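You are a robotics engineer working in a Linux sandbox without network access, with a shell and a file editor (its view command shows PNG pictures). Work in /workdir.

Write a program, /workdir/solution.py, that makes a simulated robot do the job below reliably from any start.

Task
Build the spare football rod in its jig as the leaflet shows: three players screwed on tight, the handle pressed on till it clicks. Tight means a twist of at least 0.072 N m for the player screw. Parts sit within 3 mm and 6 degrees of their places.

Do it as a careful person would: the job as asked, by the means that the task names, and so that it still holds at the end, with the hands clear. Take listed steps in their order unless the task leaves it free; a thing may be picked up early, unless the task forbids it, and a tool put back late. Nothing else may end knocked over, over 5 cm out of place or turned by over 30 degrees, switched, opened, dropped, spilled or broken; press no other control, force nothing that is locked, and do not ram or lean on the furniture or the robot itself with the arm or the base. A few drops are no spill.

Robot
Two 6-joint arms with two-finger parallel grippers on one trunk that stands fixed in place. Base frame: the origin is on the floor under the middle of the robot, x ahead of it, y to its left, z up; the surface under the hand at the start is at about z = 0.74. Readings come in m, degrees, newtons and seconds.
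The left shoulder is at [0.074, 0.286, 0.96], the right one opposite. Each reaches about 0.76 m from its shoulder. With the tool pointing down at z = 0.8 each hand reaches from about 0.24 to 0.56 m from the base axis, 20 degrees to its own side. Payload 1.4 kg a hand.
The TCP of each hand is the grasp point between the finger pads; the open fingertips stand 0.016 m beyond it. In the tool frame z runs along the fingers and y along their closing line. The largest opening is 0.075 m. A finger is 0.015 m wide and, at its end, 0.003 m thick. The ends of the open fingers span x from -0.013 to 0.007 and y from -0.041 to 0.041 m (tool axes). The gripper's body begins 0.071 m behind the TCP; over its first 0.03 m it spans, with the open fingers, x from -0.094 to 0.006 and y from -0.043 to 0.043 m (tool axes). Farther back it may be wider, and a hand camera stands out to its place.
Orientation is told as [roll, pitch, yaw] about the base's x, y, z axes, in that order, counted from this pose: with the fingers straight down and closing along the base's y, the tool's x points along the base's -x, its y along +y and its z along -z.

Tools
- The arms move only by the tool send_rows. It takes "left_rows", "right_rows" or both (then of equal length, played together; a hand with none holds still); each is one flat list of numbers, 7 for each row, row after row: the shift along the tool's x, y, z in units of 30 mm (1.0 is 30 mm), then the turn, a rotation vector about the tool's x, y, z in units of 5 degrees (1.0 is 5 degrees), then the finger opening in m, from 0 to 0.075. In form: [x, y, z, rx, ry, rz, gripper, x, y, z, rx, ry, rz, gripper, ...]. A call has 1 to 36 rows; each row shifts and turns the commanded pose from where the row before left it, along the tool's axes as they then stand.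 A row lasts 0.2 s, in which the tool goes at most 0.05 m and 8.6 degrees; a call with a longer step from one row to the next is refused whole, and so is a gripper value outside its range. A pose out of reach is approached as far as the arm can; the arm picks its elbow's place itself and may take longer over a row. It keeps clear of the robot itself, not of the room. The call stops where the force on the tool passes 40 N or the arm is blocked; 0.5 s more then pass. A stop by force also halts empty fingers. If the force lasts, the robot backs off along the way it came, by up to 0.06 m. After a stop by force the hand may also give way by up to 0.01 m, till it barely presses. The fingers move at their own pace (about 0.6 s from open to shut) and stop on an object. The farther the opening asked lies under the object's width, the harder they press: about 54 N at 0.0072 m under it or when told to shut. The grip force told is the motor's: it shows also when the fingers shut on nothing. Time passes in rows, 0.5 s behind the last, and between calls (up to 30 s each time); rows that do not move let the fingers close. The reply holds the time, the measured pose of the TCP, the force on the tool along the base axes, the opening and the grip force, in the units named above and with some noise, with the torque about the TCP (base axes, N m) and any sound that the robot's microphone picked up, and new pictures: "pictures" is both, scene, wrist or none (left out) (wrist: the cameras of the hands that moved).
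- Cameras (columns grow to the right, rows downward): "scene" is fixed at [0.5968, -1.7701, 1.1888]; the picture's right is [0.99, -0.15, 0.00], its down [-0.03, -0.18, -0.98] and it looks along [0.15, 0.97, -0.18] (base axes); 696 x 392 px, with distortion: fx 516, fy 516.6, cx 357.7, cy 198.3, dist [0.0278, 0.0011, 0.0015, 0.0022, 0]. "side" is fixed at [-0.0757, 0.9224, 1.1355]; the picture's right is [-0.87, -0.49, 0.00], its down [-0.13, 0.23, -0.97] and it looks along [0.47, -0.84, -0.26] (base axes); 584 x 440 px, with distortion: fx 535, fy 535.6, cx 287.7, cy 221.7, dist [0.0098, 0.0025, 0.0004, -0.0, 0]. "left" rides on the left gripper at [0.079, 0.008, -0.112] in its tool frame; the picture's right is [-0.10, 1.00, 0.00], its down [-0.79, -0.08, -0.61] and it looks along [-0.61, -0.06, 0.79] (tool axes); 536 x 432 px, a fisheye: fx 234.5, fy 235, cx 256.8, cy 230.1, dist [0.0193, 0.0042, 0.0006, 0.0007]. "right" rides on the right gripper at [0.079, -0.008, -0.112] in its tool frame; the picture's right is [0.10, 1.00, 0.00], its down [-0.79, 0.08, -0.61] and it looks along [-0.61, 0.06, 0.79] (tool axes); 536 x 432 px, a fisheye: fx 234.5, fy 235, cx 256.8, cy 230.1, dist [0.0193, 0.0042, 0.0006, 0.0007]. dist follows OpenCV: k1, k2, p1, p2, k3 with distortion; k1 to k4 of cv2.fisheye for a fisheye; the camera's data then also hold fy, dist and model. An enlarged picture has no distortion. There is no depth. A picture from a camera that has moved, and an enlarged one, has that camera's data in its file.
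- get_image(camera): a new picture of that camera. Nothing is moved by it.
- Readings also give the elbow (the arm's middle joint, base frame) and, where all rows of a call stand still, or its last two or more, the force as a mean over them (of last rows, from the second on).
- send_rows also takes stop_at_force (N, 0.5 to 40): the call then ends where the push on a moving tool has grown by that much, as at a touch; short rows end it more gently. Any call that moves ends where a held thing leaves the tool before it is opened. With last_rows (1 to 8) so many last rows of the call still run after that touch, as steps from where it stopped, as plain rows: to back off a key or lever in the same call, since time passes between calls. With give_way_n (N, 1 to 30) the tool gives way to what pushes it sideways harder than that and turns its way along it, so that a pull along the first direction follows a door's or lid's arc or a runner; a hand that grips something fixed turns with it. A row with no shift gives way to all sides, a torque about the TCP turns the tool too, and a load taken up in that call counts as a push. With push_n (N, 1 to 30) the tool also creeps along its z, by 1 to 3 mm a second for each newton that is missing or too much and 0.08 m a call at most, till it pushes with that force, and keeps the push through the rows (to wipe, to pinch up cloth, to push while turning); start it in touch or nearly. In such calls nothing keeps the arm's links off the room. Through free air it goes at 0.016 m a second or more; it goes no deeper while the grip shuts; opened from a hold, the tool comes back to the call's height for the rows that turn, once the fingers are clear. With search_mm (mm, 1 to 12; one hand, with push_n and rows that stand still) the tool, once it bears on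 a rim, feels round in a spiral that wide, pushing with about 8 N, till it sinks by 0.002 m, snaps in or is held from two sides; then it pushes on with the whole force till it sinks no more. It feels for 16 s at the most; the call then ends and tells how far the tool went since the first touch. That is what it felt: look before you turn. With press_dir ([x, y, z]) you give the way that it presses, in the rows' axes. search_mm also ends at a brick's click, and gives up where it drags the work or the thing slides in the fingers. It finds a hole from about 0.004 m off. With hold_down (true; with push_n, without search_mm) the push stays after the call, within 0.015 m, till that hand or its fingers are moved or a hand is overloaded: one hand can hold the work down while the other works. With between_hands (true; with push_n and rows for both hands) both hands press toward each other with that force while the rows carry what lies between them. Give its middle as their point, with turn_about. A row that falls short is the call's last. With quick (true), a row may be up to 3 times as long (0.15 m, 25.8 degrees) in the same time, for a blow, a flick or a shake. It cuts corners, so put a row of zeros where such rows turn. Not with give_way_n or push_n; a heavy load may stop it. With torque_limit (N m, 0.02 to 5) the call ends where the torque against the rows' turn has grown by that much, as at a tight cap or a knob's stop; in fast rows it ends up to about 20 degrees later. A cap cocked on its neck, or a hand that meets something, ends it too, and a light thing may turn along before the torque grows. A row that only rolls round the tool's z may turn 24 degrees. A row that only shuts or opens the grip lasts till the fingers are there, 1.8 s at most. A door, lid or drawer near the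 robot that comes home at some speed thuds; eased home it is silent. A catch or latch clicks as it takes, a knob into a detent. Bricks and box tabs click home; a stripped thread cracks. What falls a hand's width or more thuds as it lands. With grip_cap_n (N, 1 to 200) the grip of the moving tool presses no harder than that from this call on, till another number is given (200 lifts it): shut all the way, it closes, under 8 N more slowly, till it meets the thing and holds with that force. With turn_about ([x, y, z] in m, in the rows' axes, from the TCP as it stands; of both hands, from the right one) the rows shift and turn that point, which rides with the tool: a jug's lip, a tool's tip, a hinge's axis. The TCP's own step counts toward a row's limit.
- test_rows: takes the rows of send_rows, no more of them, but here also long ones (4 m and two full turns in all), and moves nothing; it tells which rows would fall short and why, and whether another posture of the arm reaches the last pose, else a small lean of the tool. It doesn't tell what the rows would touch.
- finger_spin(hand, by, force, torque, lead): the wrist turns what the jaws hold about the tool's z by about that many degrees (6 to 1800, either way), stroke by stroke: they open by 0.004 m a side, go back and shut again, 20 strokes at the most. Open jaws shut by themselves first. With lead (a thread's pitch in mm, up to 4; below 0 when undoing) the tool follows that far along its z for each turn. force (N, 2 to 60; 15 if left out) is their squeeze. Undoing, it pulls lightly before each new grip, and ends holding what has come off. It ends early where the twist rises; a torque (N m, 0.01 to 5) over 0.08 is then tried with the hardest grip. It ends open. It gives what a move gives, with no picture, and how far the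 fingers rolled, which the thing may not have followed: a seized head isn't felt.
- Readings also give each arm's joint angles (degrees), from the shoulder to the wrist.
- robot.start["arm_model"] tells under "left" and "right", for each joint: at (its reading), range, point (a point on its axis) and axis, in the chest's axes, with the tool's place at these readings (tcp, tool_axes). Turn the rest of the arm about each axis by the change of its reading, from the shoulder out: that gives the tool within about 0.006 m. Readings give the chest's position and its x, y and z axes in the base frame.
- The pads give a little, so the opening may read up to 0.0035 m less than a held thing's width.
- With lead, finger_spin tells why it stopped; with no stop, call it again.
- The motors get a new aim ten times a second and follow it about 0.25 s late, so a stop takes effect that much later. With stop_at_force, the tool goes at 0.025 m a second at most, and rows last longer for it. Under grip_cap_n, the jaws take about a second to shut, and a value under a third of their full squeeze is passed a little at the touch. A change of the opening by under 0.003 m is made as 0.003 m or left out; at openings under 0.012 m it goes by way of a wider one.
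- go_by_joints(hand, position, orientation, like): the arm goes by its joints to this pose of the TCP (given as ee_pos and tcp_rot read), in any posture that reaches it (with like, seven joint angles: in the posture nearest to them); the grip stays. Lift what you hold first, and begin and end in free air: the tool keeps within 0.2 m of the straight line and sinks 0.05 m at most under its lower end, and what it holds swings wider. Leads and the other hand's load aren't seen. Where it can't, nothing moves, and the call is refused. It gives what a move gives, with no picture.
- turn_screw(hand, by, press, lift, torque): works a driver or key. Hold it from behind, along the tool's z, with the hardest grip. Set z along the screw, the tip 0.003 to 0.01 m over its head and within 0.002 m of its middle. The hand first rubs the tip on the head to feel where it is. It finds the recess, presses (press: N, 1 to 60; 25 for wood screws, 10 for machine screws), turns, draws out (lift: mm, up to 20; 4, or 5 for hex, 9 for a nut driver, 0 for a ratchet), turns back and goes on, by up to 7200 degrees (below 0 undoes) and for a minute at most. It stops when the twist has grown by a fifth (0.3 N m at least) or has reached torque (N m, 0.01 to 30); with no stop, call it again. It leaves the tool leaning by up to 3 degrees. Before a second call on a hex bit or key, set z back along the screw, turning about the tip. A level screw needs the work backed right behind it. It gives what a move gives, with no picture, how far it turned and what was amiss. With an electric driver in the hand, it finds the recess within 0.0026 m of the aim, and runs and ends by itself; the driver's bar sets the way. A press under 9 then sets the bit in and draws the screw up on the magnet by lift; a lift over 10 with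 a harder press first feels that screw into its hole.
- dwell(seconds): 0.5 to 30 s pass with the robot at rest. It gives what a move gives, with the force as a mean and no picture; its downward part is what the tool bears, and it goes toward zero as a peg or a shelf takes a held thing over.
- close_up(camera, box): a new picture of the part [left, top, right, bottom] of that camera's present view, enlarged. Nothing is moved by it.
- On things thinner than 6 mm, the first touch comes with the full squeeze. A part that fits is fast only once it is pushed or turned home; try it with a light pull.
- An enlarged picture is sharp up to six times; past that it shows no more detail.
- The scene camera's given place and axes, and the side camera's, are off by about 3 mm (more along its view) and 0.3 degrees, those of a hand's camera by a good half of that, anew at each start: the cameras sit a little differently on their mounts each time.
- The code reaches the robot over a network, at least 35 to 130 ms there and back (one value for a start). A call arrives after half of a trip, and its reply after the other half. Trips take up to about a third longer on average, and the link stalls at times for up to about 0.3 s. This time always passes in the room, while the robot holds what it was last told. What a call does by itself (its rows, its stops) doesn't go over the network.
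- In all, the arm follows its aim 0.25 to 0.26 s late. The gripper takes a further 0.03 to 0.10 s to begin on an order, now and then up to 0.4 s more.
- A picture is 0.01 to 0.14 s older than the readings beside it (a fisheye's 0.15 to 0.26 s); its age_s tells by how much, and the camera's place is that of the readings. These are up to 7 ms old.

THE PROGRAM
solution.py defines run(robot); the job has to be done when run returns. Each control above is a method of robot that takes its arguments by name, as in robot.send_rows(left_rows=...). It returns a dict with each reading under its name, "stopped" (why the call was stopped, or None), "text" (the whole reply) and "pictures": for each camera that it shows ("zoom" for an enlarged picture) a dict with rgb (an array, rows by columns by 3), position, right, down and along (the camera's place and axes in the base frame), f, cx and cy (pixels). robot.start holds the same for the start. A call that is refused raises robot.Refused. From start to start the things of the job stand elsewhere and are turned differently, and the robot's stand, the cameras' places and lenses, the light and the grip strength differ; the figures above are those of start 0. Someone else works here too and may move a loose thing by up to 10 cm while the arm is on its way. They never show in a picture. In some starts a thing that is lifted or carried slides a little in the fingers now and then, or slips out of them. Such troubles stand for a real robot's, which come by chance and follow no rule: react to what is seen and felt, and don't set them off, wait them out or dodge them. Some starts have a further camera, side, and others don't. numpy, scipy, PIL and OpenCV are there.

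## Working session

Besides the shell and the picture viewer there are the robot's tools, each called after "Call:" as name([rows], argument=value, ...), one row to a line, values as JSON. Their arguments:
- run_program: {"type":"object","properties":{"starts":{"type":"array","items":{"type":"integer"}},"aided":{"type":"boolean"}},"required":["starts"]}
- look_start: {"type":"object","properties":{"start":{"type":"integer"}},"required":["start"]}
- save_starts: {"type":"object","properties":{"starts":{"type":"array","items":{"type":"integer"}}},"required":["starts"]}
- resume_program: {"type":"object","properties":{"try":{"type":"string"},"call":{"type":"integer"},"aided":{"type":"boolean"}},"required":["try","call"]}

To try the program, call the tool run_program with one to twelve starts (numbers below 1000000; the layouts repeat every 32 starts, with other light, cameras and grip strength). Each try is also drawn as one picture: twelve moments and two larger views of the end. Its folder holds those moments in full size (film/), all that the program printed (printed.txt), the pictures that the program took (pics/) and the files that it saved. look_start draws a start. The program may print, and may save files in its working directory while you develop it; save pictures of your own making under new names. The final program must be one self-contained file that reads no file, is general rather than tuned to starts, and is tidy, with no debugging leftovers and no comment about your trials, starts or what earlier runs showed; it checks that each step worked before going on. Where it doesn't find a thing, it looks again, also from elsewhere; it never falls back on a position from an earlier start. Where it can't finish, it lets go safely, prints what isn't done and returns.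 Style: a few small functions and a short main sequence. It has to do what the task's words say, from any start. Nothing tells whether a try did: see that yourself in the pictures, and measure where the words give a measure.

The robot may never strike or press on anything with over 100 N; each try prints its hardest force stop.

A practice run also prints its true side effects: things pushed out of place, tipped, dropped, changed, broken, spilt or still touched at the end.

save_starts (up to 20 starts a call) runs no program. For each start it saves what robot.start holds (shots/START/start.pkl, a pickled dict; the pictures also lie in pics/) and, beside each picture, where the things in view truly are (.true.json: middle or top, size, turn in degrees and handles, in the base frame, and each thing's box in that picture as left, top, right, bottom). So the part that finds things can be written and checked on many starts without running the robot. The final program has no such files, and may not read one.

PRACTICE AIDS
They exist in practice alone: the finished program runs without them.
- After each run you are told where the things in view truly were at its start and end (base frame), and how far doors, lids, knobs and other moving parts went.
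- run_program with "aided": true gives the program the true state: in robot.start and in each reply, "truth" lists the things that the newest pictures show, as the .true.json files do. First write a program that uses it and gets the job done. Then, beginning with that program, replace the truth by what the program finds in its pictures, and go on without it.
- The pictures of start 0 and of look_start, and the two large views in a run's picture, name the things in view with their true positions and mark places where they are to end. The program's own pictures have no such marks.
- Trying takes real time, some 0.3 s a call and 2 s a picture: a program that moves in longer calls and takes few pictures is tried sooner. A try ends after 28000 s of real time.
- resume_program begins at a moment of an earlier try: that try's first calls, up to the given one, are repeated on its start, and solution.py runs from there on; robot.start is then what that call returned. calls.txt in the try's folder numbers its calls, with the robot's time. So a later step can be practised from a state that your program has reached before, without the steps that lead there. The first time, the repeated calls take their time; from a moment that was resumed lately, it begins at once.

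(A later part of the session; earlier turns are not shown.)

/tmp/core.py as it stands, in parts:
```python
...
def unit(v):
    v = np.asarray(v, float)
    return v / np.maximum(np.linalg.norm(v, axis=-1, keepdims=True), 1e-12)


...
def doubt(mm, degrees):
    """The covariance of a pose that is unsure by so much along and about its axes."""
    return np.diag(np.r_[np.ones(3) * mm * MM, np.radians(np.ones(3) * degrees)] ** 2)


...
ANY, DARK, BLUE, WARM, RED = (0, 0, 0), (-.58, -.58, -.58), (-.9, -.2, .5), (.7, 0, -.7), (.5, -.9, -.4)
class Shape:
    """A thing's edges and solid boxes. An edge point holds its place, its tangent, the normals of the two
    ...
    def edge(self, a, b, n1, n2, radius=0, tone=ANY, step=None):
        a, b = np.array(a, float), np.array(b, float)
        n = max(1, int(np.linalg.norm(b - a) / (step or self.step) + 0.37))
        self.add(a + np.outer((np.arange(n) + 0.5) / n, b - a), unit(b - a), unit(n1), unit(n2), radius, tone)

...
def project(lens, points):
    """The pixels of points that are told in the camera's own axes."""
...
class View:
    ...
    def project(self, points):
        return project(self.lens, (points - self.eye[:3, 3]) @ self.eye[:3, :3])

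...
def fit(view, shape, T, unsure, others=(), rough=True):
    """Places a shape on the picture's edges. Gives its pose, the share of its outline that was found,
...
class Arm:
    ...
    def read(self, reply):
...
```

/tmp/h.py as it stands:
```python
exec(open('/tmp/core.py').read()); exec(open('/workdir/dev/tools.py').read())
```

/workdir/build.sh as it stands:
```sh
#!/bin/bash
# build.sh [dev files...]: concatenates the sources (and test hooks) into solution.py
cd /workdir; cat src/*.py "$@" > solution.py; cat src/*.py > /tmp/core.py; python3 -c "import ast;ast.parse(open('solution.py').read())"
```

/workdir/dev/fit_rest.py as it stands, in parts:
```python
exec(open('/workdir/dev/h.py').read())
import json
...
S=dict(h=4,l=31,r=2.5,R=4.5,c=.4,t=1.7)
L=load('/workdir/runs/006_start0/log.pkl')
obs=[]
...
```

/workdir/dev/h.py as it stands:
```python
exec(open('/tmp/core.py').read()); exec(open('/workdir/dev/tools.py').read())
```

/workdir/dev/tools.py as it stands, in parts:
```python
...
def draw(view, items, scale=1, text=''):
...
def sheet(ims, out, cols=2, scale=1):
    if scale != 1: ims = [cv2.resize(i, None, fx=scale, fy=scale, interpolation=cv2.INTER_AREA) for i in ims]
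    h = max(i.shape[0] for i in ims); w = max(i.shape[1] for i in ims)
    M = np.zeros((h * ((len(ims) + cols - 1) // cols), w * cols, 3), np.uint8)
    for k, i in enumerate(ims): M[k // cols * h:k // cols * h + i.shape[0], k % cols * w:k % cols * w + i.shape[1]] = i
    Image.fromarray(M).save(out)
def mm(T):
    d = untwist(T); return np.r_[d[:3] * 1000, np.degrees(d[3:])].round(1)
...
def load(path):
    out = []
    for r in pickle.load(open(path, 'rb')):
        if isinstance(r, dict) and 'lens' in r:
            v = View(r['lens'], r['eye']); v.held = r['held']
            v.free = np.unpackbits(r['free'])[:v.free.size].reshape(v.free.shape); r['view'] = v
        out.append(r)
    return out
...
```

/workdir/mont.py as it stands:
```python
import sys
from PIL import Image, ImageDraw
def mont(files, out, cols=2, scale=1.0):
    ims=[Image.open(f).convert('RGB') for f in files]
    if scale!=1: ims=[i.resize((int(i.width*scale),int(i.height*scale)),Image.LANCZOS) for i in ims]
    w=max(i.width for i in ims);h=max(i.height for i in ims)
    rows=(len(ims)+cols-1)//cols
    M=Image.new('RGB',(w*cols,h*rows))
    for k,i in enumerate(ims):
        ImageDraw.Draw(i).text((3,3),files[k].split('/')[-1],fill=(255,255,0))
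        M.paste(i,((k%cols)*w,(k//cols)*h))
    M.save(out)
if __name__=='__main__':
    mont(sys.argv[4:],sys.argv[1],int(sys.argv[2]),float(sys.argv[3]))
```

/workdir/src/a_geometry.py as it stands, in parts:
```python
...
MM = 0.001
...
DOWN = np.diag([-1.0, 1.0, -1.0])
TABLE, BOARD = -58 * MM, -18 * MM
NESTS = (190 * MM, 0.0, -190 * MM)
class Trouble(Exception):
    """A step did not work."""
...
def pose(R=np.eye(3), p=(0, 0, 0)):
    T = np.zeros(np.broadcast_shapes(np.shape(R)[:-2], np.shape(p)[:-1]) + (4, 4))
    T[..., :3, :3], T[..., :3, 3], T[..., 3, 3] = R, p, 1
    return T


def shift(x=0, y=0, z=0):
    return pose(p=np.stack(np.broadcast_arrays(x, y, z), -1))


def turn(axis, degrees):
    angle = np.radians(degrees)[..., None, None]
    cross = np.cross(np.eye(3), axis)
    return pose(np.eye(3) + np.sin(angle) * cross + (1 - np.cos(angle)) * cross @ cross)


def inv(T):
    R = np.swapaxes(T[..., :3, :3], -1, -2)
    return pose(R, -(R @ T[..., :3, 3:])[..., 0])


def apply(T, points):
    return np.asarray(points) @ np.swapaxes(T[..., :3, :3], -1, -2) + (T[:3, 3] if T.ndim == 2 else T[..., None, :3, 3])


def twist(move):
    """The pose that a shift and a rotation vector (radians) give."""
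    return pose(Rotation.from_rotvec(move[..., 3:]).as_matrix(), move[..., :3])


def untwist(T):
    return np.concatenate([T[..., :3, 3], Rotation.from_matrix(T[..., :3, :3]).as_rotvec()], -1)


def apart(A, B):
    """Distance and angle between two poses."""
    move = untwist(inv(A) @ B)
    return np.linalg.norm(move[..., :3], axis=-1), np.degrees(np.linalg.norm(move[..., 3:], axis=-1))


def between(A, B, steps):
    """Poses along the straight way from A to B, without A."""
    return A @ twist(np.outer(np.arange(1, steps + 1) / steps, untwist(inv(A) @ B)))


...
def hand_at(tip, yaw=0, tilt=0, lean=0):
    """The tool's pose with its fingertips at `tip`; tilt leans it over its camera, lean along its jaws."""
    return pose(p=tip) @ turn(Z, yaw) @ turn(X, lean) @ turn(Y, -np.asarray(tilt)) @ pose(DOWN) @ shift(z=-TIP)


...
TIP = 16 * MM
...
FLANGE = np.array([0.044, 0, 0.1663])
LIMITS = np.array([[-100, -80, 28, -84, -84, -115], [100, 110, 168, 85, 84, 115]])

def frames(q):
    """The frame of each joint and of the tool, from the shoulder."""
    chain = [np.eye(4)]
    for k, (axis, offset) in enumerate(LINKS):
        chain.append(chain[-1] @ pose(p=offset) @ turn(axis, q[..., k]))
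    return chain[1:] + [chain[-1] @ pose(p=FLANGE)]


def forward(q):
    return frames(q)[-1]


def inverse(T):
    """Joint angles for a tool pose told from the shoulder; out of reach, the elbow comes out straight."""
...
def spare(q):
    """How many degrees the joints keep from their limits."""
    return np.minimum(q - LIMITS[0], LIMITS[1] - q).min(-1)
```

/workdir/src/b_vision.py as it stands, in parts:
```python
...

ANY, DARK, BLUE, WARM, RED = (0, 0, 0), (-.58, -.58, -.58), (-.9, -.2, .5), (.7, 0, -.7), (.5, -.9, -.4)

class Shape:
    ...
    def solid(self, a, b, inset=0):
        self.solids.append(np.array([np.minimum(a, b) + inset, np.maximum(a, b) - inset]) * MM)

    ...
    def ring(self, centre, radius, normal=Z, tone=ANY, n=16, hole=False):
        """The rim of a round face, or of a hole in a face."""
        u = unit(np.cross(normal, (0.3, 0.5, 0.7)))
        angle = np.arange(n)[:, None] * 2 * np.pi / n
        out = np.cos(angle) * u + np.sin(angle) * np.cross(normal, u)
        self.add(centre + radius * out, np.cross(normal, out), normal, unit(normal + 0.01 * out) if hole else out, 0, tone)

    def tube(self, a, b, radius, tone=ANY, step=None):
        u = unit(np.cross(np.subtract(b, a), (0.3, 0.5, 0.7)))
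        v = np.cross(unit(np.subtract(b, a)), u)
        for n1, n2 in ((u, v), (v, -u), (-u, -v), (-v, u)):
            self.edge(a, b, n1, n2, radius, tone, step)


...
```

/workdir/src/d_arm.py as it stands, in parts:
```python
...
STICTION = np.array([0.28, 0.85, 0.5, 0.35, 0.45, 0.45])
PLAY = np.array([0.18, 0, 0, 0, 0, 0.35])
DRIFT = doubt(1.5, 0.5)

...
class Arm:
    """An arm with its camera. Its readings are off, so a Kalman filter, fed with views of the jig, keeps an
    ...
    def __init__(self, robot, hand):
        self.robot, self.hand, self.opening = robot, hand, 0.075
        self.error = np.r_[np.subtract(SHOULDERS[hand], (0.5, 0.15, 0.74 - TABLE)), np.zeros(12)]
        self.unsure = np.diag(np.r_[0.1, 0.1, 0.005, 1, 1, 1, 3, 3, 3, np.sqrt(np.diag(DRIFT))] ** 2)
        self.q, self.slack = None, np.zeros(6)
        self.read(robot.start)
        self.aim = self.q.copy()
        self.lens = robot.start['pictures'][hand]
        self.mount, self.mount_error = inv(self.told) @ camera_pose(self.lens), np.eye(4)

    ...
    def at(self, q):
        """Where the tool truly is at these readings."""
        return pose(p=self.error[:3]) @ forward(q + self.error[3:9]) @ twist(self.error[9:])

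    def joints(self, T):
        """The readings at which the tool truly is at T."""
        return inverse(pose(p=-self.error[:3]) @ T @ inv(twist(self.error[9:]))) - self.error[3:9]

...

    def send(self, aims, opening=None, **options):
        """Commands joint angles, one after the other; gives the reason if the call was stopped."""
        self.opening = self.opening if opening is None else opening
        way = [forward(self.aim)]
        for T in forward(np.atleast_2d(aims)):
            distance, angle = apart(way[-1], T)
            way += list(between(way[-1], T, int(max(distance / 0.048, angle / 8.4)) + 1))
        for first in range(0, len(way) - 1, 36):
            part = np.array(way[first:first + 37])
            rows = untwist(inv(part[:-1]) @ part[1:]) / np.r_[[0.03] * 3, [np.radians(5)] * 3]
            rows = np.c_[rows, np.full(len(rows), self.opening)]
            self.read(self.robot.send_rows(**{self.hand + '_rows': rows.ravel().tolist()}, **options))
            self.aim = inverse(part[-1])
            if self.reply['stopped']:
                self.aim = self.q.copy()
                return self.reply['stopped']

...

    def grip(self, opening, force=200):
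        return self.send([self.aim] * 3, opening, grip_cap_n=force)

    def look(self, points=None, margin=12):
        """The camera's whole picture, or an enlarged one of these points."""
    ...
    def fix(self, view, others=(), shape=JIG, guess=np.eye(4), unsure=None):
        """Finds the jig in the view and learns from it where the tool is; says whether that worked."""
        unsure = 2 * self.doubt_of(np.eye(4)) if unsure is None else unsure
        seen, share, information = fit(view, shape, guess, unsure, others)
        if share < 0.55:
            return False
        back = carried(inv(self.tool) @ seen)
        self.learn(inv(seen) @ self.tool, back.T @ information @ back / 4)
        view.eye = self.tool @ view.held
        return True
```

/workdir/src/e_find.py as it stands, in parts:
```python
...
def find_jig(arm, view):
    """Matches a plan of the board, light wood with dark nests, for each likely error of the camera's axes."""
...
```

View /tmp/a.png

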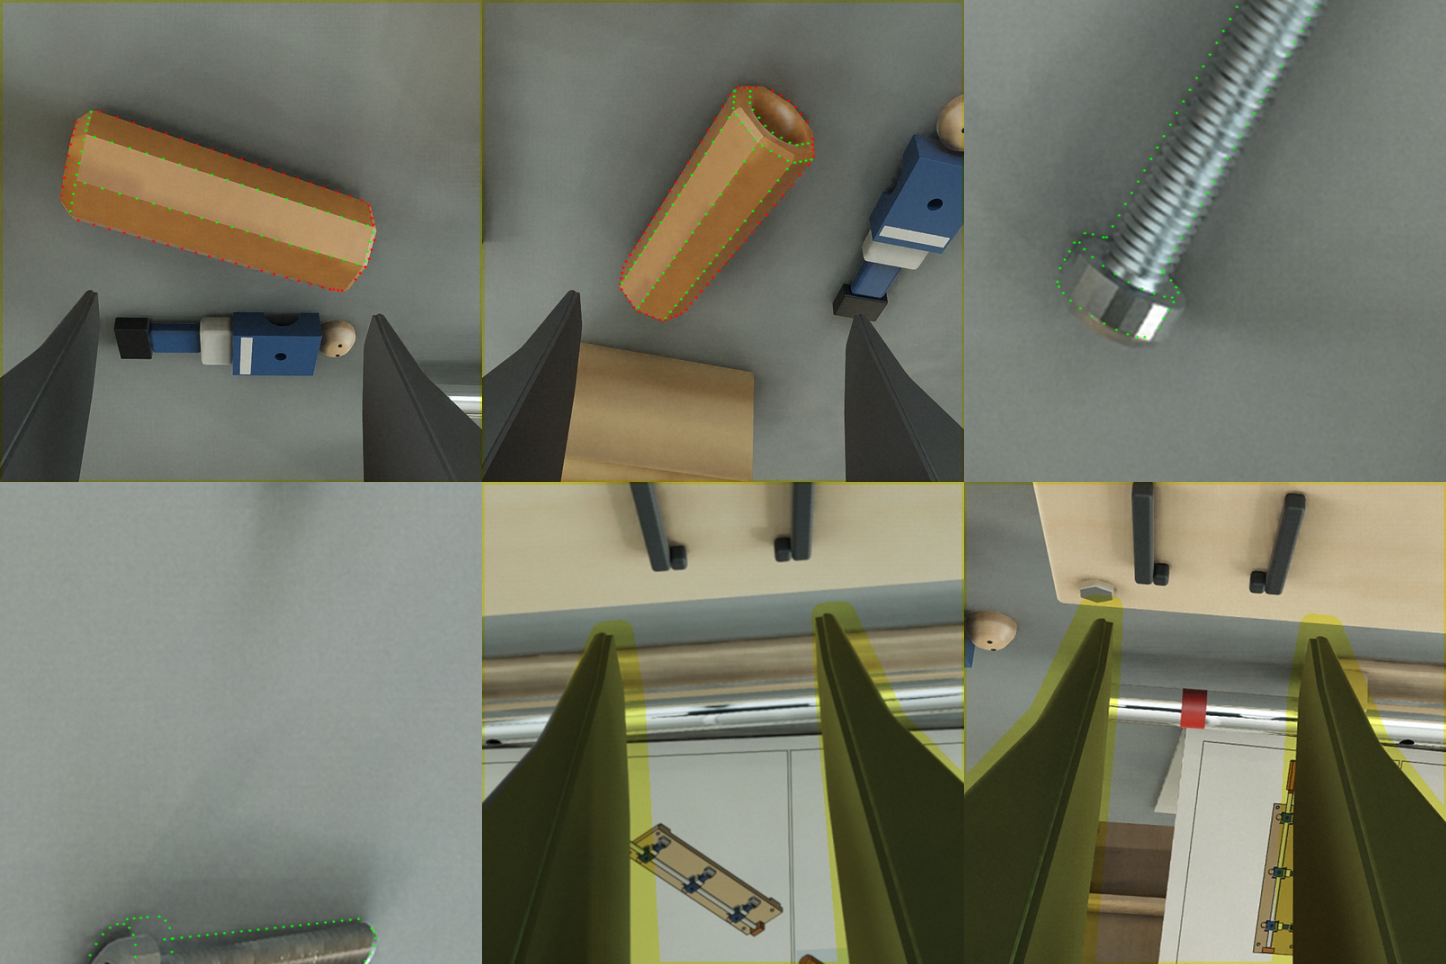

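```bash
cd /workdir && cat > dev/fit_finger.py <<'EOF'
exec(open('/workdir/dev/h.py').read())
L=load('/workdir/runs/006_start0/log.pkl')
def tips(p,width):
    s=Shape(1)
    for k in (1,-1):
        y=k*width*500
        s.edge((p['x'],y+k*p['t0'],14),(p['x'],y+k*p['t1'],-10),X,k*Y,0,DARK)
        s.edge((p['x'],y+k*p['i'],p['z']),(p['x'],y+k*p['t0'],p['z']),X,Z,0,DARK,0.5)
        s.edge((-8,y+k*p['i'],13),(-30,y+k*p['i2'],-9),-k*Y,unit((-1,0,1)),0,DARK)
    return s
P=dict(x=6,t0=3,t1=6.5,i=0,i2=0,z=16)
ims=[]
for i in (4,5,6,21,22,23):
    r=L[i]; v=r['view']; v.eye=r['held']; v.free[3:-3,3:-3]=1
    T,sh,_=fit(v,tips(P,r['width']),np.eye(4),doubt(2,.01)); print(r['width'],mm(T),sh)
    im=draw(v,[(tips(P,r['width']),T)],2.5); u=v.project(np.array([0.006,r['width']/2,.016]))*2.5
    x0=int(np.clip(u[0]-150,0,1340-400)); y0=int(np.clip(u[1]-50,0,1340-450)); ims.append(im[y0:y0+450,x0:x0+400])
sheet(ims,'/tmp/a.png',3)
EOF
python3 dev/fit_finger.py
```

```text
0.075 [ 0.9 -0.8 -1.6  0.  -0.   0. ] 0.8114754098360656
0.0304 [ 1.1 -1.3 -1.8 -0.  -0.   0. ] 0.45081967213114754
0.0125 [ 2.7 -1.  -4.7 -0.  -0.  -0. ] 0.47674418604651164
0.075 [-2.2  0.  -0.   0.  -0.  -0. ] 0.7213114754098361
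0.0301 [-1.9  0.3  0.   0.  -0.  -0. ] 0.47540983606557374
0.012 [-0.8  0.1 -1.9  0.  -0.  -0. ] 0.5116279069767442
```

View /tmp/a.png

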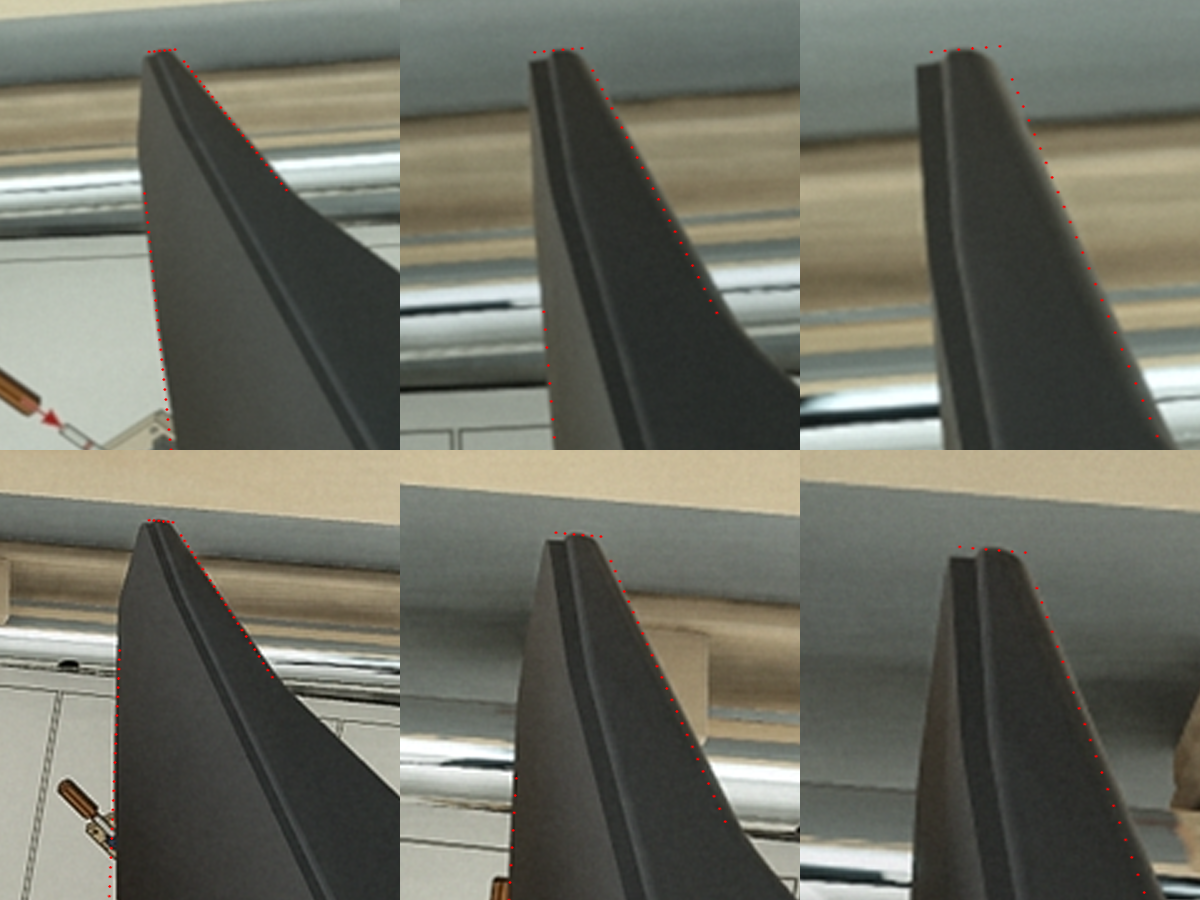

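```bash
cd /workdir && python3 - <<'EOF'
import json,glob
for s in range(12):
    seen={}
    for f in glob.glob(f'/workdir/shots/{s}/pics/*.true.json'):
        d=json.load(open(f))
        for t in (d if isinstance(d,list) else d.get('things',d)): seen[t['name']]=t
    b=seen['screw block']['centre']; o=(b[0]+.055,b[1]+.33)
    print(s,[round(x,3) for x in o],[(k[-9:],round(t['centre'][0]-o[0],3),round(t['centre'][1]-o[1],3),t['yaw']) for k,t in seen.items() if k in('spare rod leaflet','cross screwdriver','drilled steel rod','tool block')], seen['screw block']['yaw'])
    for k in ('spare rod leaflet','cross screwdriver','rod rest'):
        if k in seen and s<40 and k not in globals(): print('   ',seen[k]); globals()[k]=1
EOF
python3 mont.py /tmp/a.png 2 1.3 shots/1/pics/000_left.png shots/5/pics/000_right.png
```

```text
0 [0.49, 0.04] [('steel rod', 0.161, 0.059, 90.0), ('ool block', 0.06, -0.48, 0.0)] -90.0
1 [0.49, 0.19] [('steel rod', 0.142, 0.106, 95.0), ('ool block', 0.06, -0.48, 0.0)] -90.0
    {'name': 'rod rest', 'centre': [0.632, 0.296, 0.751], 'size': [0.4, 0.032, 0.023], 'yaw': -85.0, 'tilt': 0, 'foot_top_z': [0.74, 0.763], 'box': [256, 258, 420, 295]}
2 [0.49, 0.14] [('steel rod', 0.155, 0.057, 89.0), ('ool block', 0.06, -0.48, 0.0)] -90.0
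3 [0.44, 0.09] [('steel rod', 0.14, -0.022, 92.0), ('ool block', 0.06, -0.48, 0.0)] -90.0
4 [0.49, 0.09] [('steel rod', 0.159, 0.037, 89.0), ('rewdriver', 0.015, 0.384, -11.0), ('ool block', 0.06, -0.48, 0.0)] -90.0
    {'name': 'cross screwdriver', 'centre': [0.505, 0.474, 0.755], 'size': [0.204, 0.034, 0.031], 'yaw': -11.0, 'tilt': 0, 'foot_top_z': [0.74, 0.771], 'handles': [[0.449, 0.485, 0.755]], 'box': [283, 195, 311, 277]}
5 [0.49, 0.24] [('steel rod', 0.131, 0.019, 95.0), ('ool block', 0.06, -0.48, 0.0)] -90.0
6 [0.49, 0.09] [('steel rod', 0.142, 0.023, 86.0), ('ool block', 0.06, -0.48, 0.0)] -90.0
7 [0.49, 0.19] [('steel rod', 0.115, 0.05, 90.0), ('rewdriver', -0.012, 0.347, 20.0)] -90.0
8 [0.49, 0.09] [('steel rod', 0.138, -0.013, 90.0), ('rewdriver', 0.0, 0.391, -23.0), ('ool block', 0.06, -0.48, 0.0)] -90.0
9 [0.49, 0.04] [('steel rod', 0.106, -0.009, 91.0), ('rewdriver', 0.046, 0.379, -6.0)] -90.0
10 [0.54, 0.09] [('steel rod', 0.134, -0.019, 91.0), ('ool block', 0.06, -0.48, 0.0)] -90.0
11 [0.54, 0.09] [('steel rod', 0.147, 0.009, 90.0), ('ool block', 0.06, -0.48, 0.0)] -90.0
```

View /tmp/a.png

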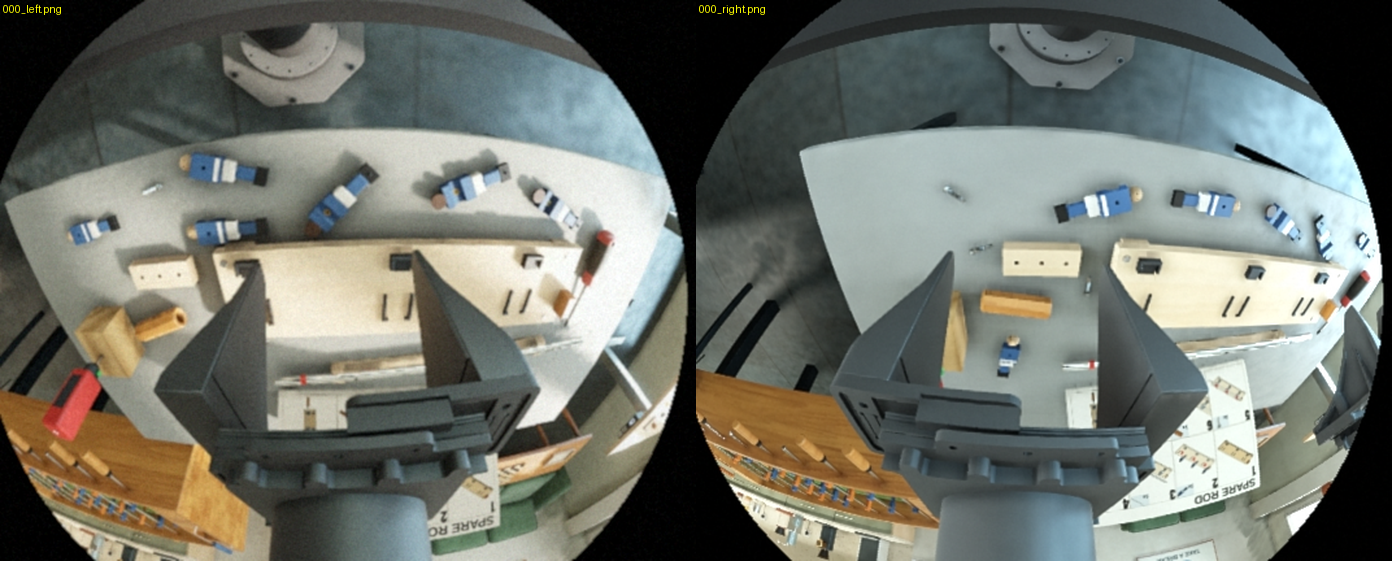

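```bash
cd /workdir && python3 - <<'EOF'
import re
s=open('src/a_geometry.py').read()
s=s.replace("TABLE, BOARD = -58 * MM, -18 * MM","TABLE, BOARD = -49 * MM, -14 * MM")
s=s.replace("LIMITS = np.array([[-100, -80, 28, -84, -84, -115], [100, 110, 168, 85, 84, 115]])","LIMITS = np.array([[-100, -30, 28, -84, -84, -115], [100, 110, 162, 85, 84, 115]])")
open('src/a_geometry.py','w').write(s)
s=open('src/b_vision.py').read()
s=s.replace("ANY, DARK, BLUE, WARM, RED = (0, 0, 0), (-.58, -.58, -.58), (-.9, -.2, .5), (.7, 0, -.7), (.5, -.9, -.4)",
"ANY, DARK, LIGHT = (0, 0, 0), (-.58, -.58, -.58), (.58, .58, .58)\nBLUE, WARM, RED = (-.9, -.2, .5), (.7, 0, -.7), (.5, -.9, -.4)")
open('src/b_vision.py','w').write(s)
EOF
cat > src/c_shapes.py <<'EOF'


# ---------------------------------------------------------------- the things' shapes

def jig_shape():
    shape = Shape(3)
    for y in np.array(NESTS) / MM:
        for side in (1, -1):
            shape.box((-22.5, y + side * 15.55, -14), (21.25, y + side * 20.05, -9.1), 0.9, DARK)
            shape.box((16.8, y + side * 11.3, -14), (21.25, y + side * 15.55, -9.1), 0.9, DARK)
            shape.box((-77, y + side * 11.7, -14), (-62.15, y + side * 15.65, -3.05), 0.9, DARK)
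        shape.box((-81.25, y - 15.65, -14), (-77, y + 15.65, -3.05), 0.9, DARK)
        shape.box((-77, y - 11, -14), (-58.1, y + 11, -8.2), 0.9, DARK)
    shape.box((-91.55, -234, -32), (48.45, 288, -14), 1.5, ANY, 6)
    shape.box((-20.6, 270.1, -14), (18.4, 286.4, 13), 1.5, WARM)
    return shape


def half_shape(up):
    """A player's front (up = 1) or back (-1) half, from the rod's line on its parting face, head to x."""
    shape, top = Shape(), up * 14
    shape.box((-76, -10.75, 0), (-61, 10.75, up * 8), 0.2, DARK)
    shape.box((-61, -7.85, 0), (-37.3, 7.85, up * 6.6), 1.5, BLUE)
    shape.box((-37.3, -12.6, 0), (-22.1, 12.6, up * 10.5), 2, LIGHT)
    shape.solid((-22.1, -15, up * 8.2), (17, 15, top))
    shape.solid((17, -8, 0), (34, 8, up * 7))
    for x, out in ((-22.1, -X), (17, X)):
        groove = out[0] * 8.2
        shape.solid((x, -15, 0), (groove, 15, top))
        shape.edge((x, -15, 0), (x, 15, 0), out, -up * Z, 0, BLUE)
        shape.edge((x, -15, top), (x, 15, top), out, up * Z, 0, BLUE)
        shape.edge((groove, -15, 0), (groove, 15, 0), -out, -up * Z)
        for side in (1, -1):
            shape.edge((x, side * 15, 0), (x, side * 15, top), out, side * Y, 0, BLUE)
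            shape.edge((x, side * 15, 0), (groove, side * 15, 0), -up * Z, side * Y, 0, BLUE)
    for side in (1, -1):
        shape.edge((-22.1, side * 15, top), (17, side * 15, top), up * Z, side * Y, 0, BLUE)
    if up > 0:
        shape.ring((0, 0, 14), 2.7, Z, DARK, 16, hole=True)
        for x, out in ((-18.7, -X), (-13.4, X)):
            shape.edge((x, -14, 14), (x, 14, 14), Z, Z + 0.01 * out, 0, LIGHT, 1.5)
    else:
        shape.ring((0, 0, -7.5), 3.85, Z, WARM, 16, hole=True)
        shape.ring((26.2, 0, 0), 9.85, Z, ANY, 24)
    return shape


def handle_shape():
    """The handle, from its middle, with the bore to x."""
    shape = Shape(3)
    sides = turn(X, np.arange(-1, 8) * 45.0)[:, :3, 1]
    corners = turn(X, np.arange(9) * 45.0 - 22.5)[:, :3, 1] / np.cos(np.pi / 8)
    for before, side, a, b in zip(sides, sides[1:], corners, corners[1:]):
        shape.edge(15.45 * a - 46.7 * X, 15.45 * a + 46.7 * X, before, side, 0, WARM, 5)
        for out in (X, -X):
            shape.edge(15.45 * a + 46.7 * out, 15.45 * b + 46.7 * out, side, side + out, 0, WARM)
            shape.edge(12 * a + 50 * out, 12 * b + 50 * out, out, side + out, 0, WARM)
    shape.solid((-47, -15, -6.4), (47, 15, 6.4))
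    shape.solid((-47, -10.9, -10.9), (47, 10.9, 10.9))
    shape.solid((-49, -6.4, -15), (49, 6.4, 15)) if False else shape.solid((-47, -6.4, -15), (47, 6.4, 15))
    return shape


def rod_shape():
    """The rod, from its middle hole, with the plain end to x."""
    shape = Shape(1.5)
    shape.tube((-330, 0, 0), (270, 0, 0), 8, ANY, 8)
    shape.solid((-330, -7.4, -3), (270, 7.4, 3))
    shape.solid((-330, -5.6, -5.6), (270, 5.6, 5.6))
    shape.solid((-330, -3, -7.4), (270, 3, 7.4))
    return shape


def block_shape(*boxes, tone=WARM):
    shape = Shape(4)
    for low, high in boxes:
        shape.box(low, high, 0, tone)
    return shape


def tips_shape(opening):
    """The fingertips as the hand's own camera sees them."""
    shape = Shape(1)
    for side in (1, -1):
        y = side * opening / MM / 2
        shape.edge((6, y + side * 3, 14), (6, y + side * 6.5, -10), X, side * Y, 0, DARK)
        shape.edge((6, y + side * 0.5, 16), (6, y + side * 2.5, 16), X, Z, 0, DARK, 0.25)
        shape.edge((-8, y, 13), (-30, y, -9), -side * Y, Z - X, 0, DARK)
    return shape


JIG, BACK, FRONT, HANDLE, ROD = jig_shape(), half_shape(-1), half_shape(1), handle_shape(), rod_shape()
SCREW = block_shape(((0, -4.3, -4.3), (4, 4.3, 4.3)), ((4, -2.5, -2.5), (31, 2.5, 2.5)))
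SCREW_BLOCK = block_shape(((-20, -50, 0), (20, 50, 20)))
TOOL_BLOCK = block_shape(((-52, -35, 0), (52, 35, 70)), ((-40, -40, 70), (40, 40, 235)))
FINGER = np.array([(x, y, z) for z, back, thick in ((16, -6, 3), (-12, -34, 6.5), (-45, -70, 19), (-71, -94, 30))
                   for x in (6, back) for y in (0, thick)]) * MM
PALM = np.array(list(itertools.product((-94, 6), (-62, 62), (-71, -130)))) * MM
CAMERA = np.array([79, 0, -112]) * MM


def grid(low, high, step):
    """Points on the faces of a box."""
    points = np.array(list(itertools.product(*(np.linspace(a, b, int(np.ceil((b - a) / step)) + 1) for a, b in zip(low, high)))))
    return points[(np.isclose(points, low) | np.isclose(points, high)).any(1)]


BLADE = np.array([(x, y, z) for z in np.array([16, 13, 10, 6, 2, -3, -8, -14, -22, -32, -45, -58]) * MM
                  for back, thick in [[np.interp(-z, -FINGER[3::4, 2], FINGER[3::4, k]) for k in (0, 1)]]
                  for x in np.linspace(6 * MM, back, 4) for y in (0, thick)])
WRIST = np.vstack([grid(PALM.min(0), PALM.max(0), 0.034), grid((-0.075, -0.03, -0.2), (-0.013, 0.03, -0.13), 0.035),
                   CAMERA + grid((-0.012, -0.02, -0.012), (0.012, 0.02, 0.012), 0.024), CAMERA - (0.04, 0, 0)])


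def finger(side, opening, points=FINGER):
    return points * (1, side, 1) + (0, side * opening / 2, 0)
EOF
sed -i 's/    shape.solid((-49, -6.4, -15), (49, 6.4, 15)) if False else shape.solid/    shape.solid/' src/c_shapes.py
python3 - <<'EOF'
s=open('/workdir/src/d_arm.py').read()
a=s.index("    def send(self"); b=s.index("    def grip(self")
s=s[:a]+'''    def reaches(self, q):
        """Whether these readings keep within the joints' ranges and off the beam under the shoulders."""
        x, _, z = np.moveaxis(apply(forward(q), [(-0.044, 0, -0.06), CAMERA]), -1, 0)
        return (spare(q) > 0) & (np.hypot(x + 0.01, np.maximum(z + 0.182, 0)) > (0.205, 0.15)).all(-1)

    def rows(self, way):
        """The rows that lead the commanded pose through these poses. The robot rounds each; the next makes up for it."""
        rows, command = [], self.command
        for goal in way:
            distance, angle = apart(command, goal)
            for T in between(command, goal, int(max(distance / 0.048, angle / 8.4)) + 1):
                move = untwist(inv(command) @ T)
                move = np.r_[move[:3].round(4), np.radians(np.degrees(move[3:]).round(2))]
                command = command @ twist(move)
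                rows.append((np.r_[move[:3] / 0.03, np.degrees(move[3:]) / 5, self.opening], command))
        return rows

    def send(self, aims, opening=None, **options):
        """Commands joint angles, one after the other."""
        self.opening = self.opening if opening is None else opening
        rows = self.rows(forward(np.atleast_2d(aims)))
        for first in range(0, len(rows), 36):
            numbers, commands = map(np.array, zip(*rows[first:first + 36]))
            order = {self.hand + '_rows': numbers.ravel().tolist()}
            if apart(self.command, commands)[0].max() > 0.03 and 'fall short' in self.robot.test_rows(**order)['text']:
                raise Trouble('the arm cannot go that way')
            self.read(self.robot.send_rows(**order, **options))
            self.command = commands[-1]
            if self.reply['stopped']:
                reason = self.reply['stopped']
                self.relax()
                raise Trouble('the arm was stopped: %s' % reason)

    @property
    def aim(self):
        return inverse(self.command)

    def relax(self):
        """Commands the very pose that is read."""
        self.command = forward(self.q)
        self.read(self.robot.go_by_joints(hand=self.hand, position=self.reply[self.hand + '_ee_pos'],
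                                          orientation=self.reply[self.hand + '_tcp_rot']))

    def follow(self, way, opening=None, **options):
        """Goes through these readings, each joint commanded ahead by as much as it sticks."""
        aims, lead, rest = [], np.clip(self.aim - self.q, -STICTION, STICTION), self.q + self.slack
        for q in way:
            moving = np.abs(q - rest) > 0.1
            lead = np.where(moving, np.sign(q - rest) * (0.9 * STICTION + PLAY), lead)
            rest = np.where(moving, q, rest)
            aims.append(q + lead)
        self.send(aims, opening, **options)

    def glide(self, T, opening=None, step=0.012, **options):
        """Goes straight to T."""
        distance, angle = apart(self.tool, T)
        way = self.joints(between(self.tool, T, int(max(distance / step, angle / 5)) + 1))
        if spare(way).min() < -2.5:
            raise Trouble('a pose is out of reach')
        self.follow(way, opening, **options)

'''+s[b:]
s=s.replace("        self.aim = self.q.copy()\n        self.lens","        self.command = forward(self.q)\n        self.lens")
s=s.replace("        return self.send([self.aim] * 3, opening, grip_cap_n=force)","        self.send([self.aim] * 3, opening, grip_cap_n=force)")
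s=s.replace("        share < 0.55","        share < 0.55")
s+='''
    def find_fingers(self):
        """Learns from the open fingertips how the camera truly sits on the hand."""
        view = self.look(apply(self.tool, [(0, side * 0.045, z) for side in (1, -1) for z in (TIP, -0.02)]))
        view.free[3:-3, 3:-3] = 1
        seen, share, _ = fit(view, tips_shape(self.width), self.tool, doubt(2, 0.01))
        if share > 0.6:
            self.mount_error = inv(seen) @ self.tool @ self.mount_error
        return share > 0.6
'''
open('/workdir/src/d_arm.py','w').write(s)
EOF
git mv 2>/dev/null; mv src/e_find.py src/f_find.py
cat > src/e_bench.py <<'EOF'


# ---------------------------------------------------------------- the bench and the ways over it

class Thing:
    def __init__(self, shape, T):
        self.shape, self.T = shape, T

    def __iter__(self):
        return iter((self.shape, self.T))

    def boxes(self):
        return [apply(self.T, list(itertools.product(*solid.T))) for solid in self.shape.solids]

    def skin(self):
        return np.vstack([grid(*solid, 0.012) for solid in self.shape.solids])


class Relief:
    """How high things stand over each mm of the table, with three widths of margin."""
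    CORNER, SIZE = np.array([-0.45, -0.85]), np.array([900, 1700])

    def __init__(self, things):
        top = np.full(self.SIZE, TABLE, np.float32)
        for box in sorted((box for thing in things for box in thing.boxes()), key=lambda box: box[:, 2].max()):
            cv2.fillConvexPoly(top, cv2.convexHull(self.cell(box)[:, ::-1].astype(np.int32)), box[:, 2].max())
        self.tight, self.easy, self.wide = (cv2.dilate(top, np.ones((n, n), np.uint8)) for n in (2, 7, 25))
        self.wide += 6 * MM

    def cell(self, points):
        return np.clip((points[..., :2] - self.CORNER) / MM + 0.5, 0, self.SIZE - 1).astype(int)

    def room(self, heights, points):
        """How far each set of points stays above the things."""
        cell = self.cell(points)
        return (points[..., 2] - heights[cell[..., 0], cell[..., 1]]).min(-1)

    def admits(self, arm, q, opening, heights, load=None):
        """Whether the arm is in reach and clear at each of these readings; the fingers and their load keep over `heights`."""
        fine = arm.reaches(q)
        tool, chain = arm.at(q[fine]), frames(q[fine] + arm.error[3:9])
        forearm = np.linspace(chain[2][..., :3, 3], chain[3][..., :3, 3], 8, axis=-2) + arm.error[:3] - 0.05 * Z
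        near = np.vstack([finger(1, opening, BLADE), finger(-1, opening, BLADE)] + ([] if load is None else [load]))
        fine[fine] = ((self.room(heights, apply(tool, near)) > 0) & (self.room(self.wide, apply(tool, WRIST)) > 0)
                      & (self.room(self.wide, forearm) > 0))
        return fine


class Bench:
    """The two arms and all that is known to be on the table."""

    def __init__(self, robot):
        self.arms = [Arm(robot, 'left'), Arm(robot, 'right')]
        self.things = [Thing(JIG, np.eye(4))]

    def but(self, *skip):
        return [thing for thing in self.things if thing not in skip]

    def travel(self, arm, goal, held=None):
        """Takes the arm to these readings, over as low a way as is clear; the other arm makes room."""
        for other in self.arms:
            if other is not arm and not other.parked:
                self.park(other)
        self.route(arm, goal, held)
        arm.parked = False

    def park(self, arm):
        self.route(arm, np.array([55 if arm.hand == 'left' else -55, 0, 105, 75, 0, 0.0]))
        arm.parked = True

    def route(self, arm, goal, held=None):
        relief, rng = Relief(self.but(held)), np.random.default_rng(0)
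        load = None if held is None else apply(inv(arm.tool) @ held.T, held.skin())
        for size in (0, 2, 4, 7, 11, 16, 24, 34):
            ends = np.array([arm.q, goal]) + size * (np.array([0, -1, 0, 0.5, 0, 0]) + 0.45 * rng.normal(size=(24, 2, 6)))
            ends[0] = np.array([arm.q, goal]) + size * np.array([0, -1, 0, 0.5, 0, 0])
            for corners in ends[:1 if size == 0 else None]:
                corners = [arm.q, *corners, goal]
                way = np.vstack([np.linspace(a, b, int(np.abs((b - a) / STRIDE).max()) + 2)[1:] for a, b in zip(corners, corners[1:])])
                middle = np.minimum(*(apart(forward(way), forward(q))[0] for q in (arm.q, goal))) > 0.02
                if (relief.admits(arm, way[middle], arm.width, relief.wide, load).all()
                        and relief.admits(arm, way[:-1][~middle[:-1]][1:], arm.width, relief.tight, load).all()):
                    return arm.follow(np.vstack([way[1:-1:2], goal]))
        raise Trouble('no clear way was found')

    def look_at(self, point, distance, radius, aside=0):
        """An enlarged view of the table round a point, from as nearly above as an arm gets; `aside` picks another side."""
        relief, best = Relief(self.things), []
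        for arm in self.arms:
            bearing = np.degrees(np.arctan2(*(point - arm.error[:3])[1::-1]))
            yaw, tilt = (a.ravel() for a in np.meshgrid(np.arange(-90, 91, 15.0), np.arange(-20, 51, 5.0)))
            hands = hand_at(np.zeros(3), bearing + yaw, tilt)
            sight = apply(hands, CAMERA + np.linspace(0, distance, 20)[:, None] * unit((-0.12, 0, 1)))
            hands, sight = pose(p=point - sight[:, -1]) @ hands, sight + point - sight[:, -1:]
            q = arm.joints(hands)
            cost = np.abs(tilt + 7 - abs(aside) / 2) + 0.15 * np.abs(yaw - aside) + 8 * arm.parked
            cost += 30 * (relief.room(relief.tight, sight[:, :-3]) < 0) + 1000 * ~relief.admits(arm, q, arm.width, relief.wide)
            best.append((cost.min(), q[cost.argmin()], arm))
        cost, q, arm = min(best, key=lambda b: b[0])
        if cost > 1000:
            raise Trouble('no arm can look there')
        self.travel(arm, q)
        return arm, arm.look(point + radius * np.array([X, -X, Y, -Y]))
EOF
sed -i 's/^DRIFT = doubt(1.5, 0.5)/DRIFT = doubt(1.5, 0.5)\nSTRIDE = np.array([1.5, 1.5, 1.5, 2.5, 2.5, 3.5])/; s/self.robot, self.hand, self.opening = robot, hand, 0.075/self.robot, self.hand, self.opening, self.parked = robot, hand, 0.075, False/' src/d_arm.py
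cat > dev/hooks.py <<'EOF'


# ---- dev hooks
import pickle
np.set_printoptions(precision=2, suppress=True, linewidth=200)
LOG, MOVES, TRUTH = [], [], {}
def mm(T):
    d = untwist(T); return np.r_[d[:3] * 1000, np.degrees(d[3:])].round(1)
def keep(tag, view, arm, **more):
    LOG.append(dict(tag=tag, lens=view.lens, eye=view.eye, free=np.packbits(view.free), held=view.held, tool=arm.tool, width=arm.width, hand=arm.hand, q=arm.q,
                    error=arm.error.copy(), unsure=arm.unsure.copy(), truth=view.truth if hasattr(view, 'truth') else None, **more))
def dump():
    pickle.dump(LOG, open('log.pkl', 'wb')); pickle.dump(MOVES, open('moves.pkl', 'wb'))
_send = Arm.send
def send_logged(self, aims, *a, **k):
    q0, aim0 = self.q, self.aim
    try:
        return _send(self, aims, *a, **k)
    finally:
        MOVES.append(dict(hand=self.hand, q0=q0, aim0=aim0, aims=np.atleast_2d(aims), q=self.q, aim=self.aim, force=self.reply[self.hand + '_force'], torque=self.reply[self.hand + '_torque'], told=self.told, width=self.width, clock=self.reply['clock']))
Arm.send = send_logged
class Spy:
    def __init__(self, robot):
        self._r, self.start, self.Refused, self.truth, self.n = robot, robot.start, robot.Refused, robot.start.get('truth'), 0
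    def __getattr__(self, name):
        def call(**k):
            r = getattr(self._r, name)(**k); self.n += 1
            if r.get('truth'): self.truth = r['truth']
            return r
        return call
_look = Arm.look
def look_logged(self, *a, **k):
    view = _look(self, *a, **k); view.truth = getattr(self.robot, 'truth', None); return view
Arm.look = look_logged
EOF
cat > dev/e6.py <<'EOF'

def run(robot):
    robot = Spy(robot)
    bench = Bench(robot)
    bench.things += [Thing(SCREW_BLOCK, shift(-.055, -.33, TABLE)), Thing(TOOL_BLOCK, shift(.06, -.48, TABLE)),
                     Thing(block_shape(((230, -350, 0), (400, 400, 270)), ((100, -350, 0), (180, 420, 35)), ((-130, 300, 0), (130, 460, 35))), shift(z=TABLE))]
    try:
        for a in bench.arms:
            print(find_jig(a, a.look()))
        for a, y in zip(bench.arms, (0.19, -0.19)):
            for k, (P, aside) in enumerate((((-.02, y, BOARD), 0), ((-.02, y * .4, BOARD), 70), ((-.02, y * .8, BOARD), -70))):
                arms = bench.arms
                T = None
                for tilt in (10, 20, 30, 40):
                    H = hand_at(np.zeros(3), aside - np.sign(y) * 20, tilt)
                    T = pose(p=P - apply(H, CAMERA + 0.24 * unit((-.25, 0, 1)))) @ H
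                    if Relief(bench.things).admits(a, a.joints(T)[None], .075, Relief(bench.things).wide)[0]: break
                else:
                    print('none'); continue
                bench.travel(a, a.joints(T))
                before = a.tool
                v = a.look(np.array(P) + [[-.07, -.13, 0], [.07, .13, 0], [-.07, .13, 0], [.07, -.13, 0]])
                print(a.hand, a.fix(v), mm(inv(before) @ a.tool), a.error[:3] * 1000, a.error[3:9]); keep('jig', v, a)
                if k == 0:
                    print('fingers', a.find_fingers(), mm(a.mount_error))
                    a.fix(a.look(np.array(P) + [[-.07, -.13, 0], [.07, .13, 0], [-.07, .13, 0], [.07, -.13, 0]]))
        for x, y in [(-.17, -.55), (-.17, -.33), (.08, -.33), (.1, -.6), (.17, -.2), (-.17, -.1), (-.17, .12), (.15, 0.05), (.15, .28), (-.17, .34), (0, .42)]:
            try:
                a, v = bench.look_at(np.array([x, y, TABLE]), 0.3, 0.125)
                keep('tile', v, a, P=(x, y))
            except Trouble as e:
                print(x, y, e)
    finally:
        dump()
EOF
./build.sh dev/hooks.py dev/e6.py
```

```text
(no output)
```

Call:
run_program(starts=[1], aided=true)

```text
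start 1: the program ran to its end; ended at 102 s after 60 calls; force stops 0; side effects: none; picture: runs/012_start1/film.png
truly, at the start (base frame, m): drilled steel rod middle [0.632, 0.296, 0.762], turned 95.0 degrees; player back half middle [0.354, 0.423, 0.749], turned 157.0 degrees; player front half middle [0.304, -0.02, 0.747], turned 162.0 degrees; player back half middle [0.333, 0.276, 0.749], turned -153.0 degrees; player front half middle [0.382, -0.03, 0.747], turned 179.0 degrees; player back half middle [0.355, 0.115, 0.749], turned -135.0 degrees; player front half middle [0.355, -0.252, 0.747], turned -176.0 degrees; player screw middle [0.316, -0.123, 0.743], turned -150.0 degrees; rod handle middle [0.528, -0.181, 0.756], turned -71.0 degrees; screw block middle [0.435, -0.14, 0.75], turned -90.0 degrees; electric cross screwdriver middle [0.55, -0.291, 0.899], turned 0.0 degrees; way bar (green end pushed in: it drives in; red: o middle [0.55, -0.296, 0.848], slid to 0.005 (shut -0.005, open 0.005); electric cross screwdriver shaft middle [0.55, -0.29, 0.795], turned to -0.0 degrees (shut 0.0, open 360.0); rod rest middle [0.632, 0.296, 0.751], turned -85.0 degrees; tool block middle [0.55, -0.29, 0.775], turned 0.0 degrees
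truly, at the end (base frame, m): drilled steel rod middle [0.632, 0.296, 0.762], turned 95.0 degrees; player back half middle [0.354, 0.423, 0.749], turned 157.0 degrees; player front half middle [0.304, -0.02, 0.747], turned 162.0 degrees; player back half middle [0.333, 0.276, 0.749], turned -153.0 degrees; player front half middle [0.382, -0.03, 0.747], turned 179.0 degrees; player back half middle [0.355, 0.115, 0.749], turned -135.0 degrees; player front half middle [0.355, -0.252, 0.747], turned -176.0 degrees; player screw middle [0.599, -0.102, 0.743], turned 177.0 degrees; player screw middle [0.316, -0.123, 0.743], turned -150.0 degrees; rod handle middle [0.528, -0.181, 0.756], turned -71.0 degrees; cross screwdriver middle [0.48, 0.545, 0.755], turned 0.0 degrees; rod rest middle [0.632, 0.296, 0.751], turned -85.0 degrees; electric cross screwdriver middle [0.55, -0.291, 0.899], turned 0.0 degrees; way bar (green end pushed in: it drives in; red: o middle [0.55, -0.296, 0.848], slid to 0.005 (shut -0.005, open 0.005); electric cross screwdriver shaft middle [0.55, -0.29, 0.795], turned to -0.0 degrees (shut 0.0, open 360.0)
truly, parts that move: way bar (green end pushed in: it drives in; red: o slides from -5 (shut) to 5 (open) mm: 5 at the start, 5 to 5 on the way, 5 at the end; electric cross screwdriver shaft turns from 0 (shut) to 360 (open) degrees: -0 at the start, -0 to -0 on the way, -0 at the end
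True
True
left True [ 1.2 -2.   0.6  0.9 -0.1  0.2] [-418.69  109.56  172.79] [ 0.66 -0.15  0.32  3.59 -0.44 -2.81]
fingers True [ 1.7 -1.3  1.7  0.   0.   0. ]
left True [-0.7 -0.  -0.7 -0.2 -0.5 -0.5] [-418.97  110.24  173.1 ] [ 0.6  -0.2   0.28  3.51 -0.32 -3.03]
left True [-0.3 -3.  -0.4 -0.1 -0.6  0.2] [-419.86  109.82  173.24] [ 0.72 -0.31  0.45  3.37 -0.46 -2.9 ]
right True [ 3.1  3.4 -1.3  0.   0.2 -0.1] [-433.47 -486.51  172.39] [ 0.52  0.13  0.05  0.08 -0.94 -0.11]
fingers True [-0.6  1.2  6.  -0.   0.  -0. ]
right True [ 4.5  1.2 -4.1  0.4  0.1 -0.5] [-437.7  -486.52  172.91] [ 0.02  0.33 -0.58  0.32 -0.93 -0.58]
none
```

```bash
cd /workdir && python3 - <<'EOF'
exec(open('/workdir/dev/h.py').read())
L=load('/workdir/runs/012_start1/log.pkl')
ims=[draw(r['view'],[(JIG,np.eye(4))],1,r['hand'][0]+str(r.get('P'))) for r in L if r['tag']=='tile']
ims.append(np.array(Image.open('/workdir/runs/012_start1/pics/'+sorted(f for f in __import__('os').listdir('/workdir/runs/012_start1/pics') if f.endswith('zoom.png'))[6]).convert('RGB')))
sheet(ims,'/tmp/a.png',4,0.72)
EOF
```

```text
(no output)
```

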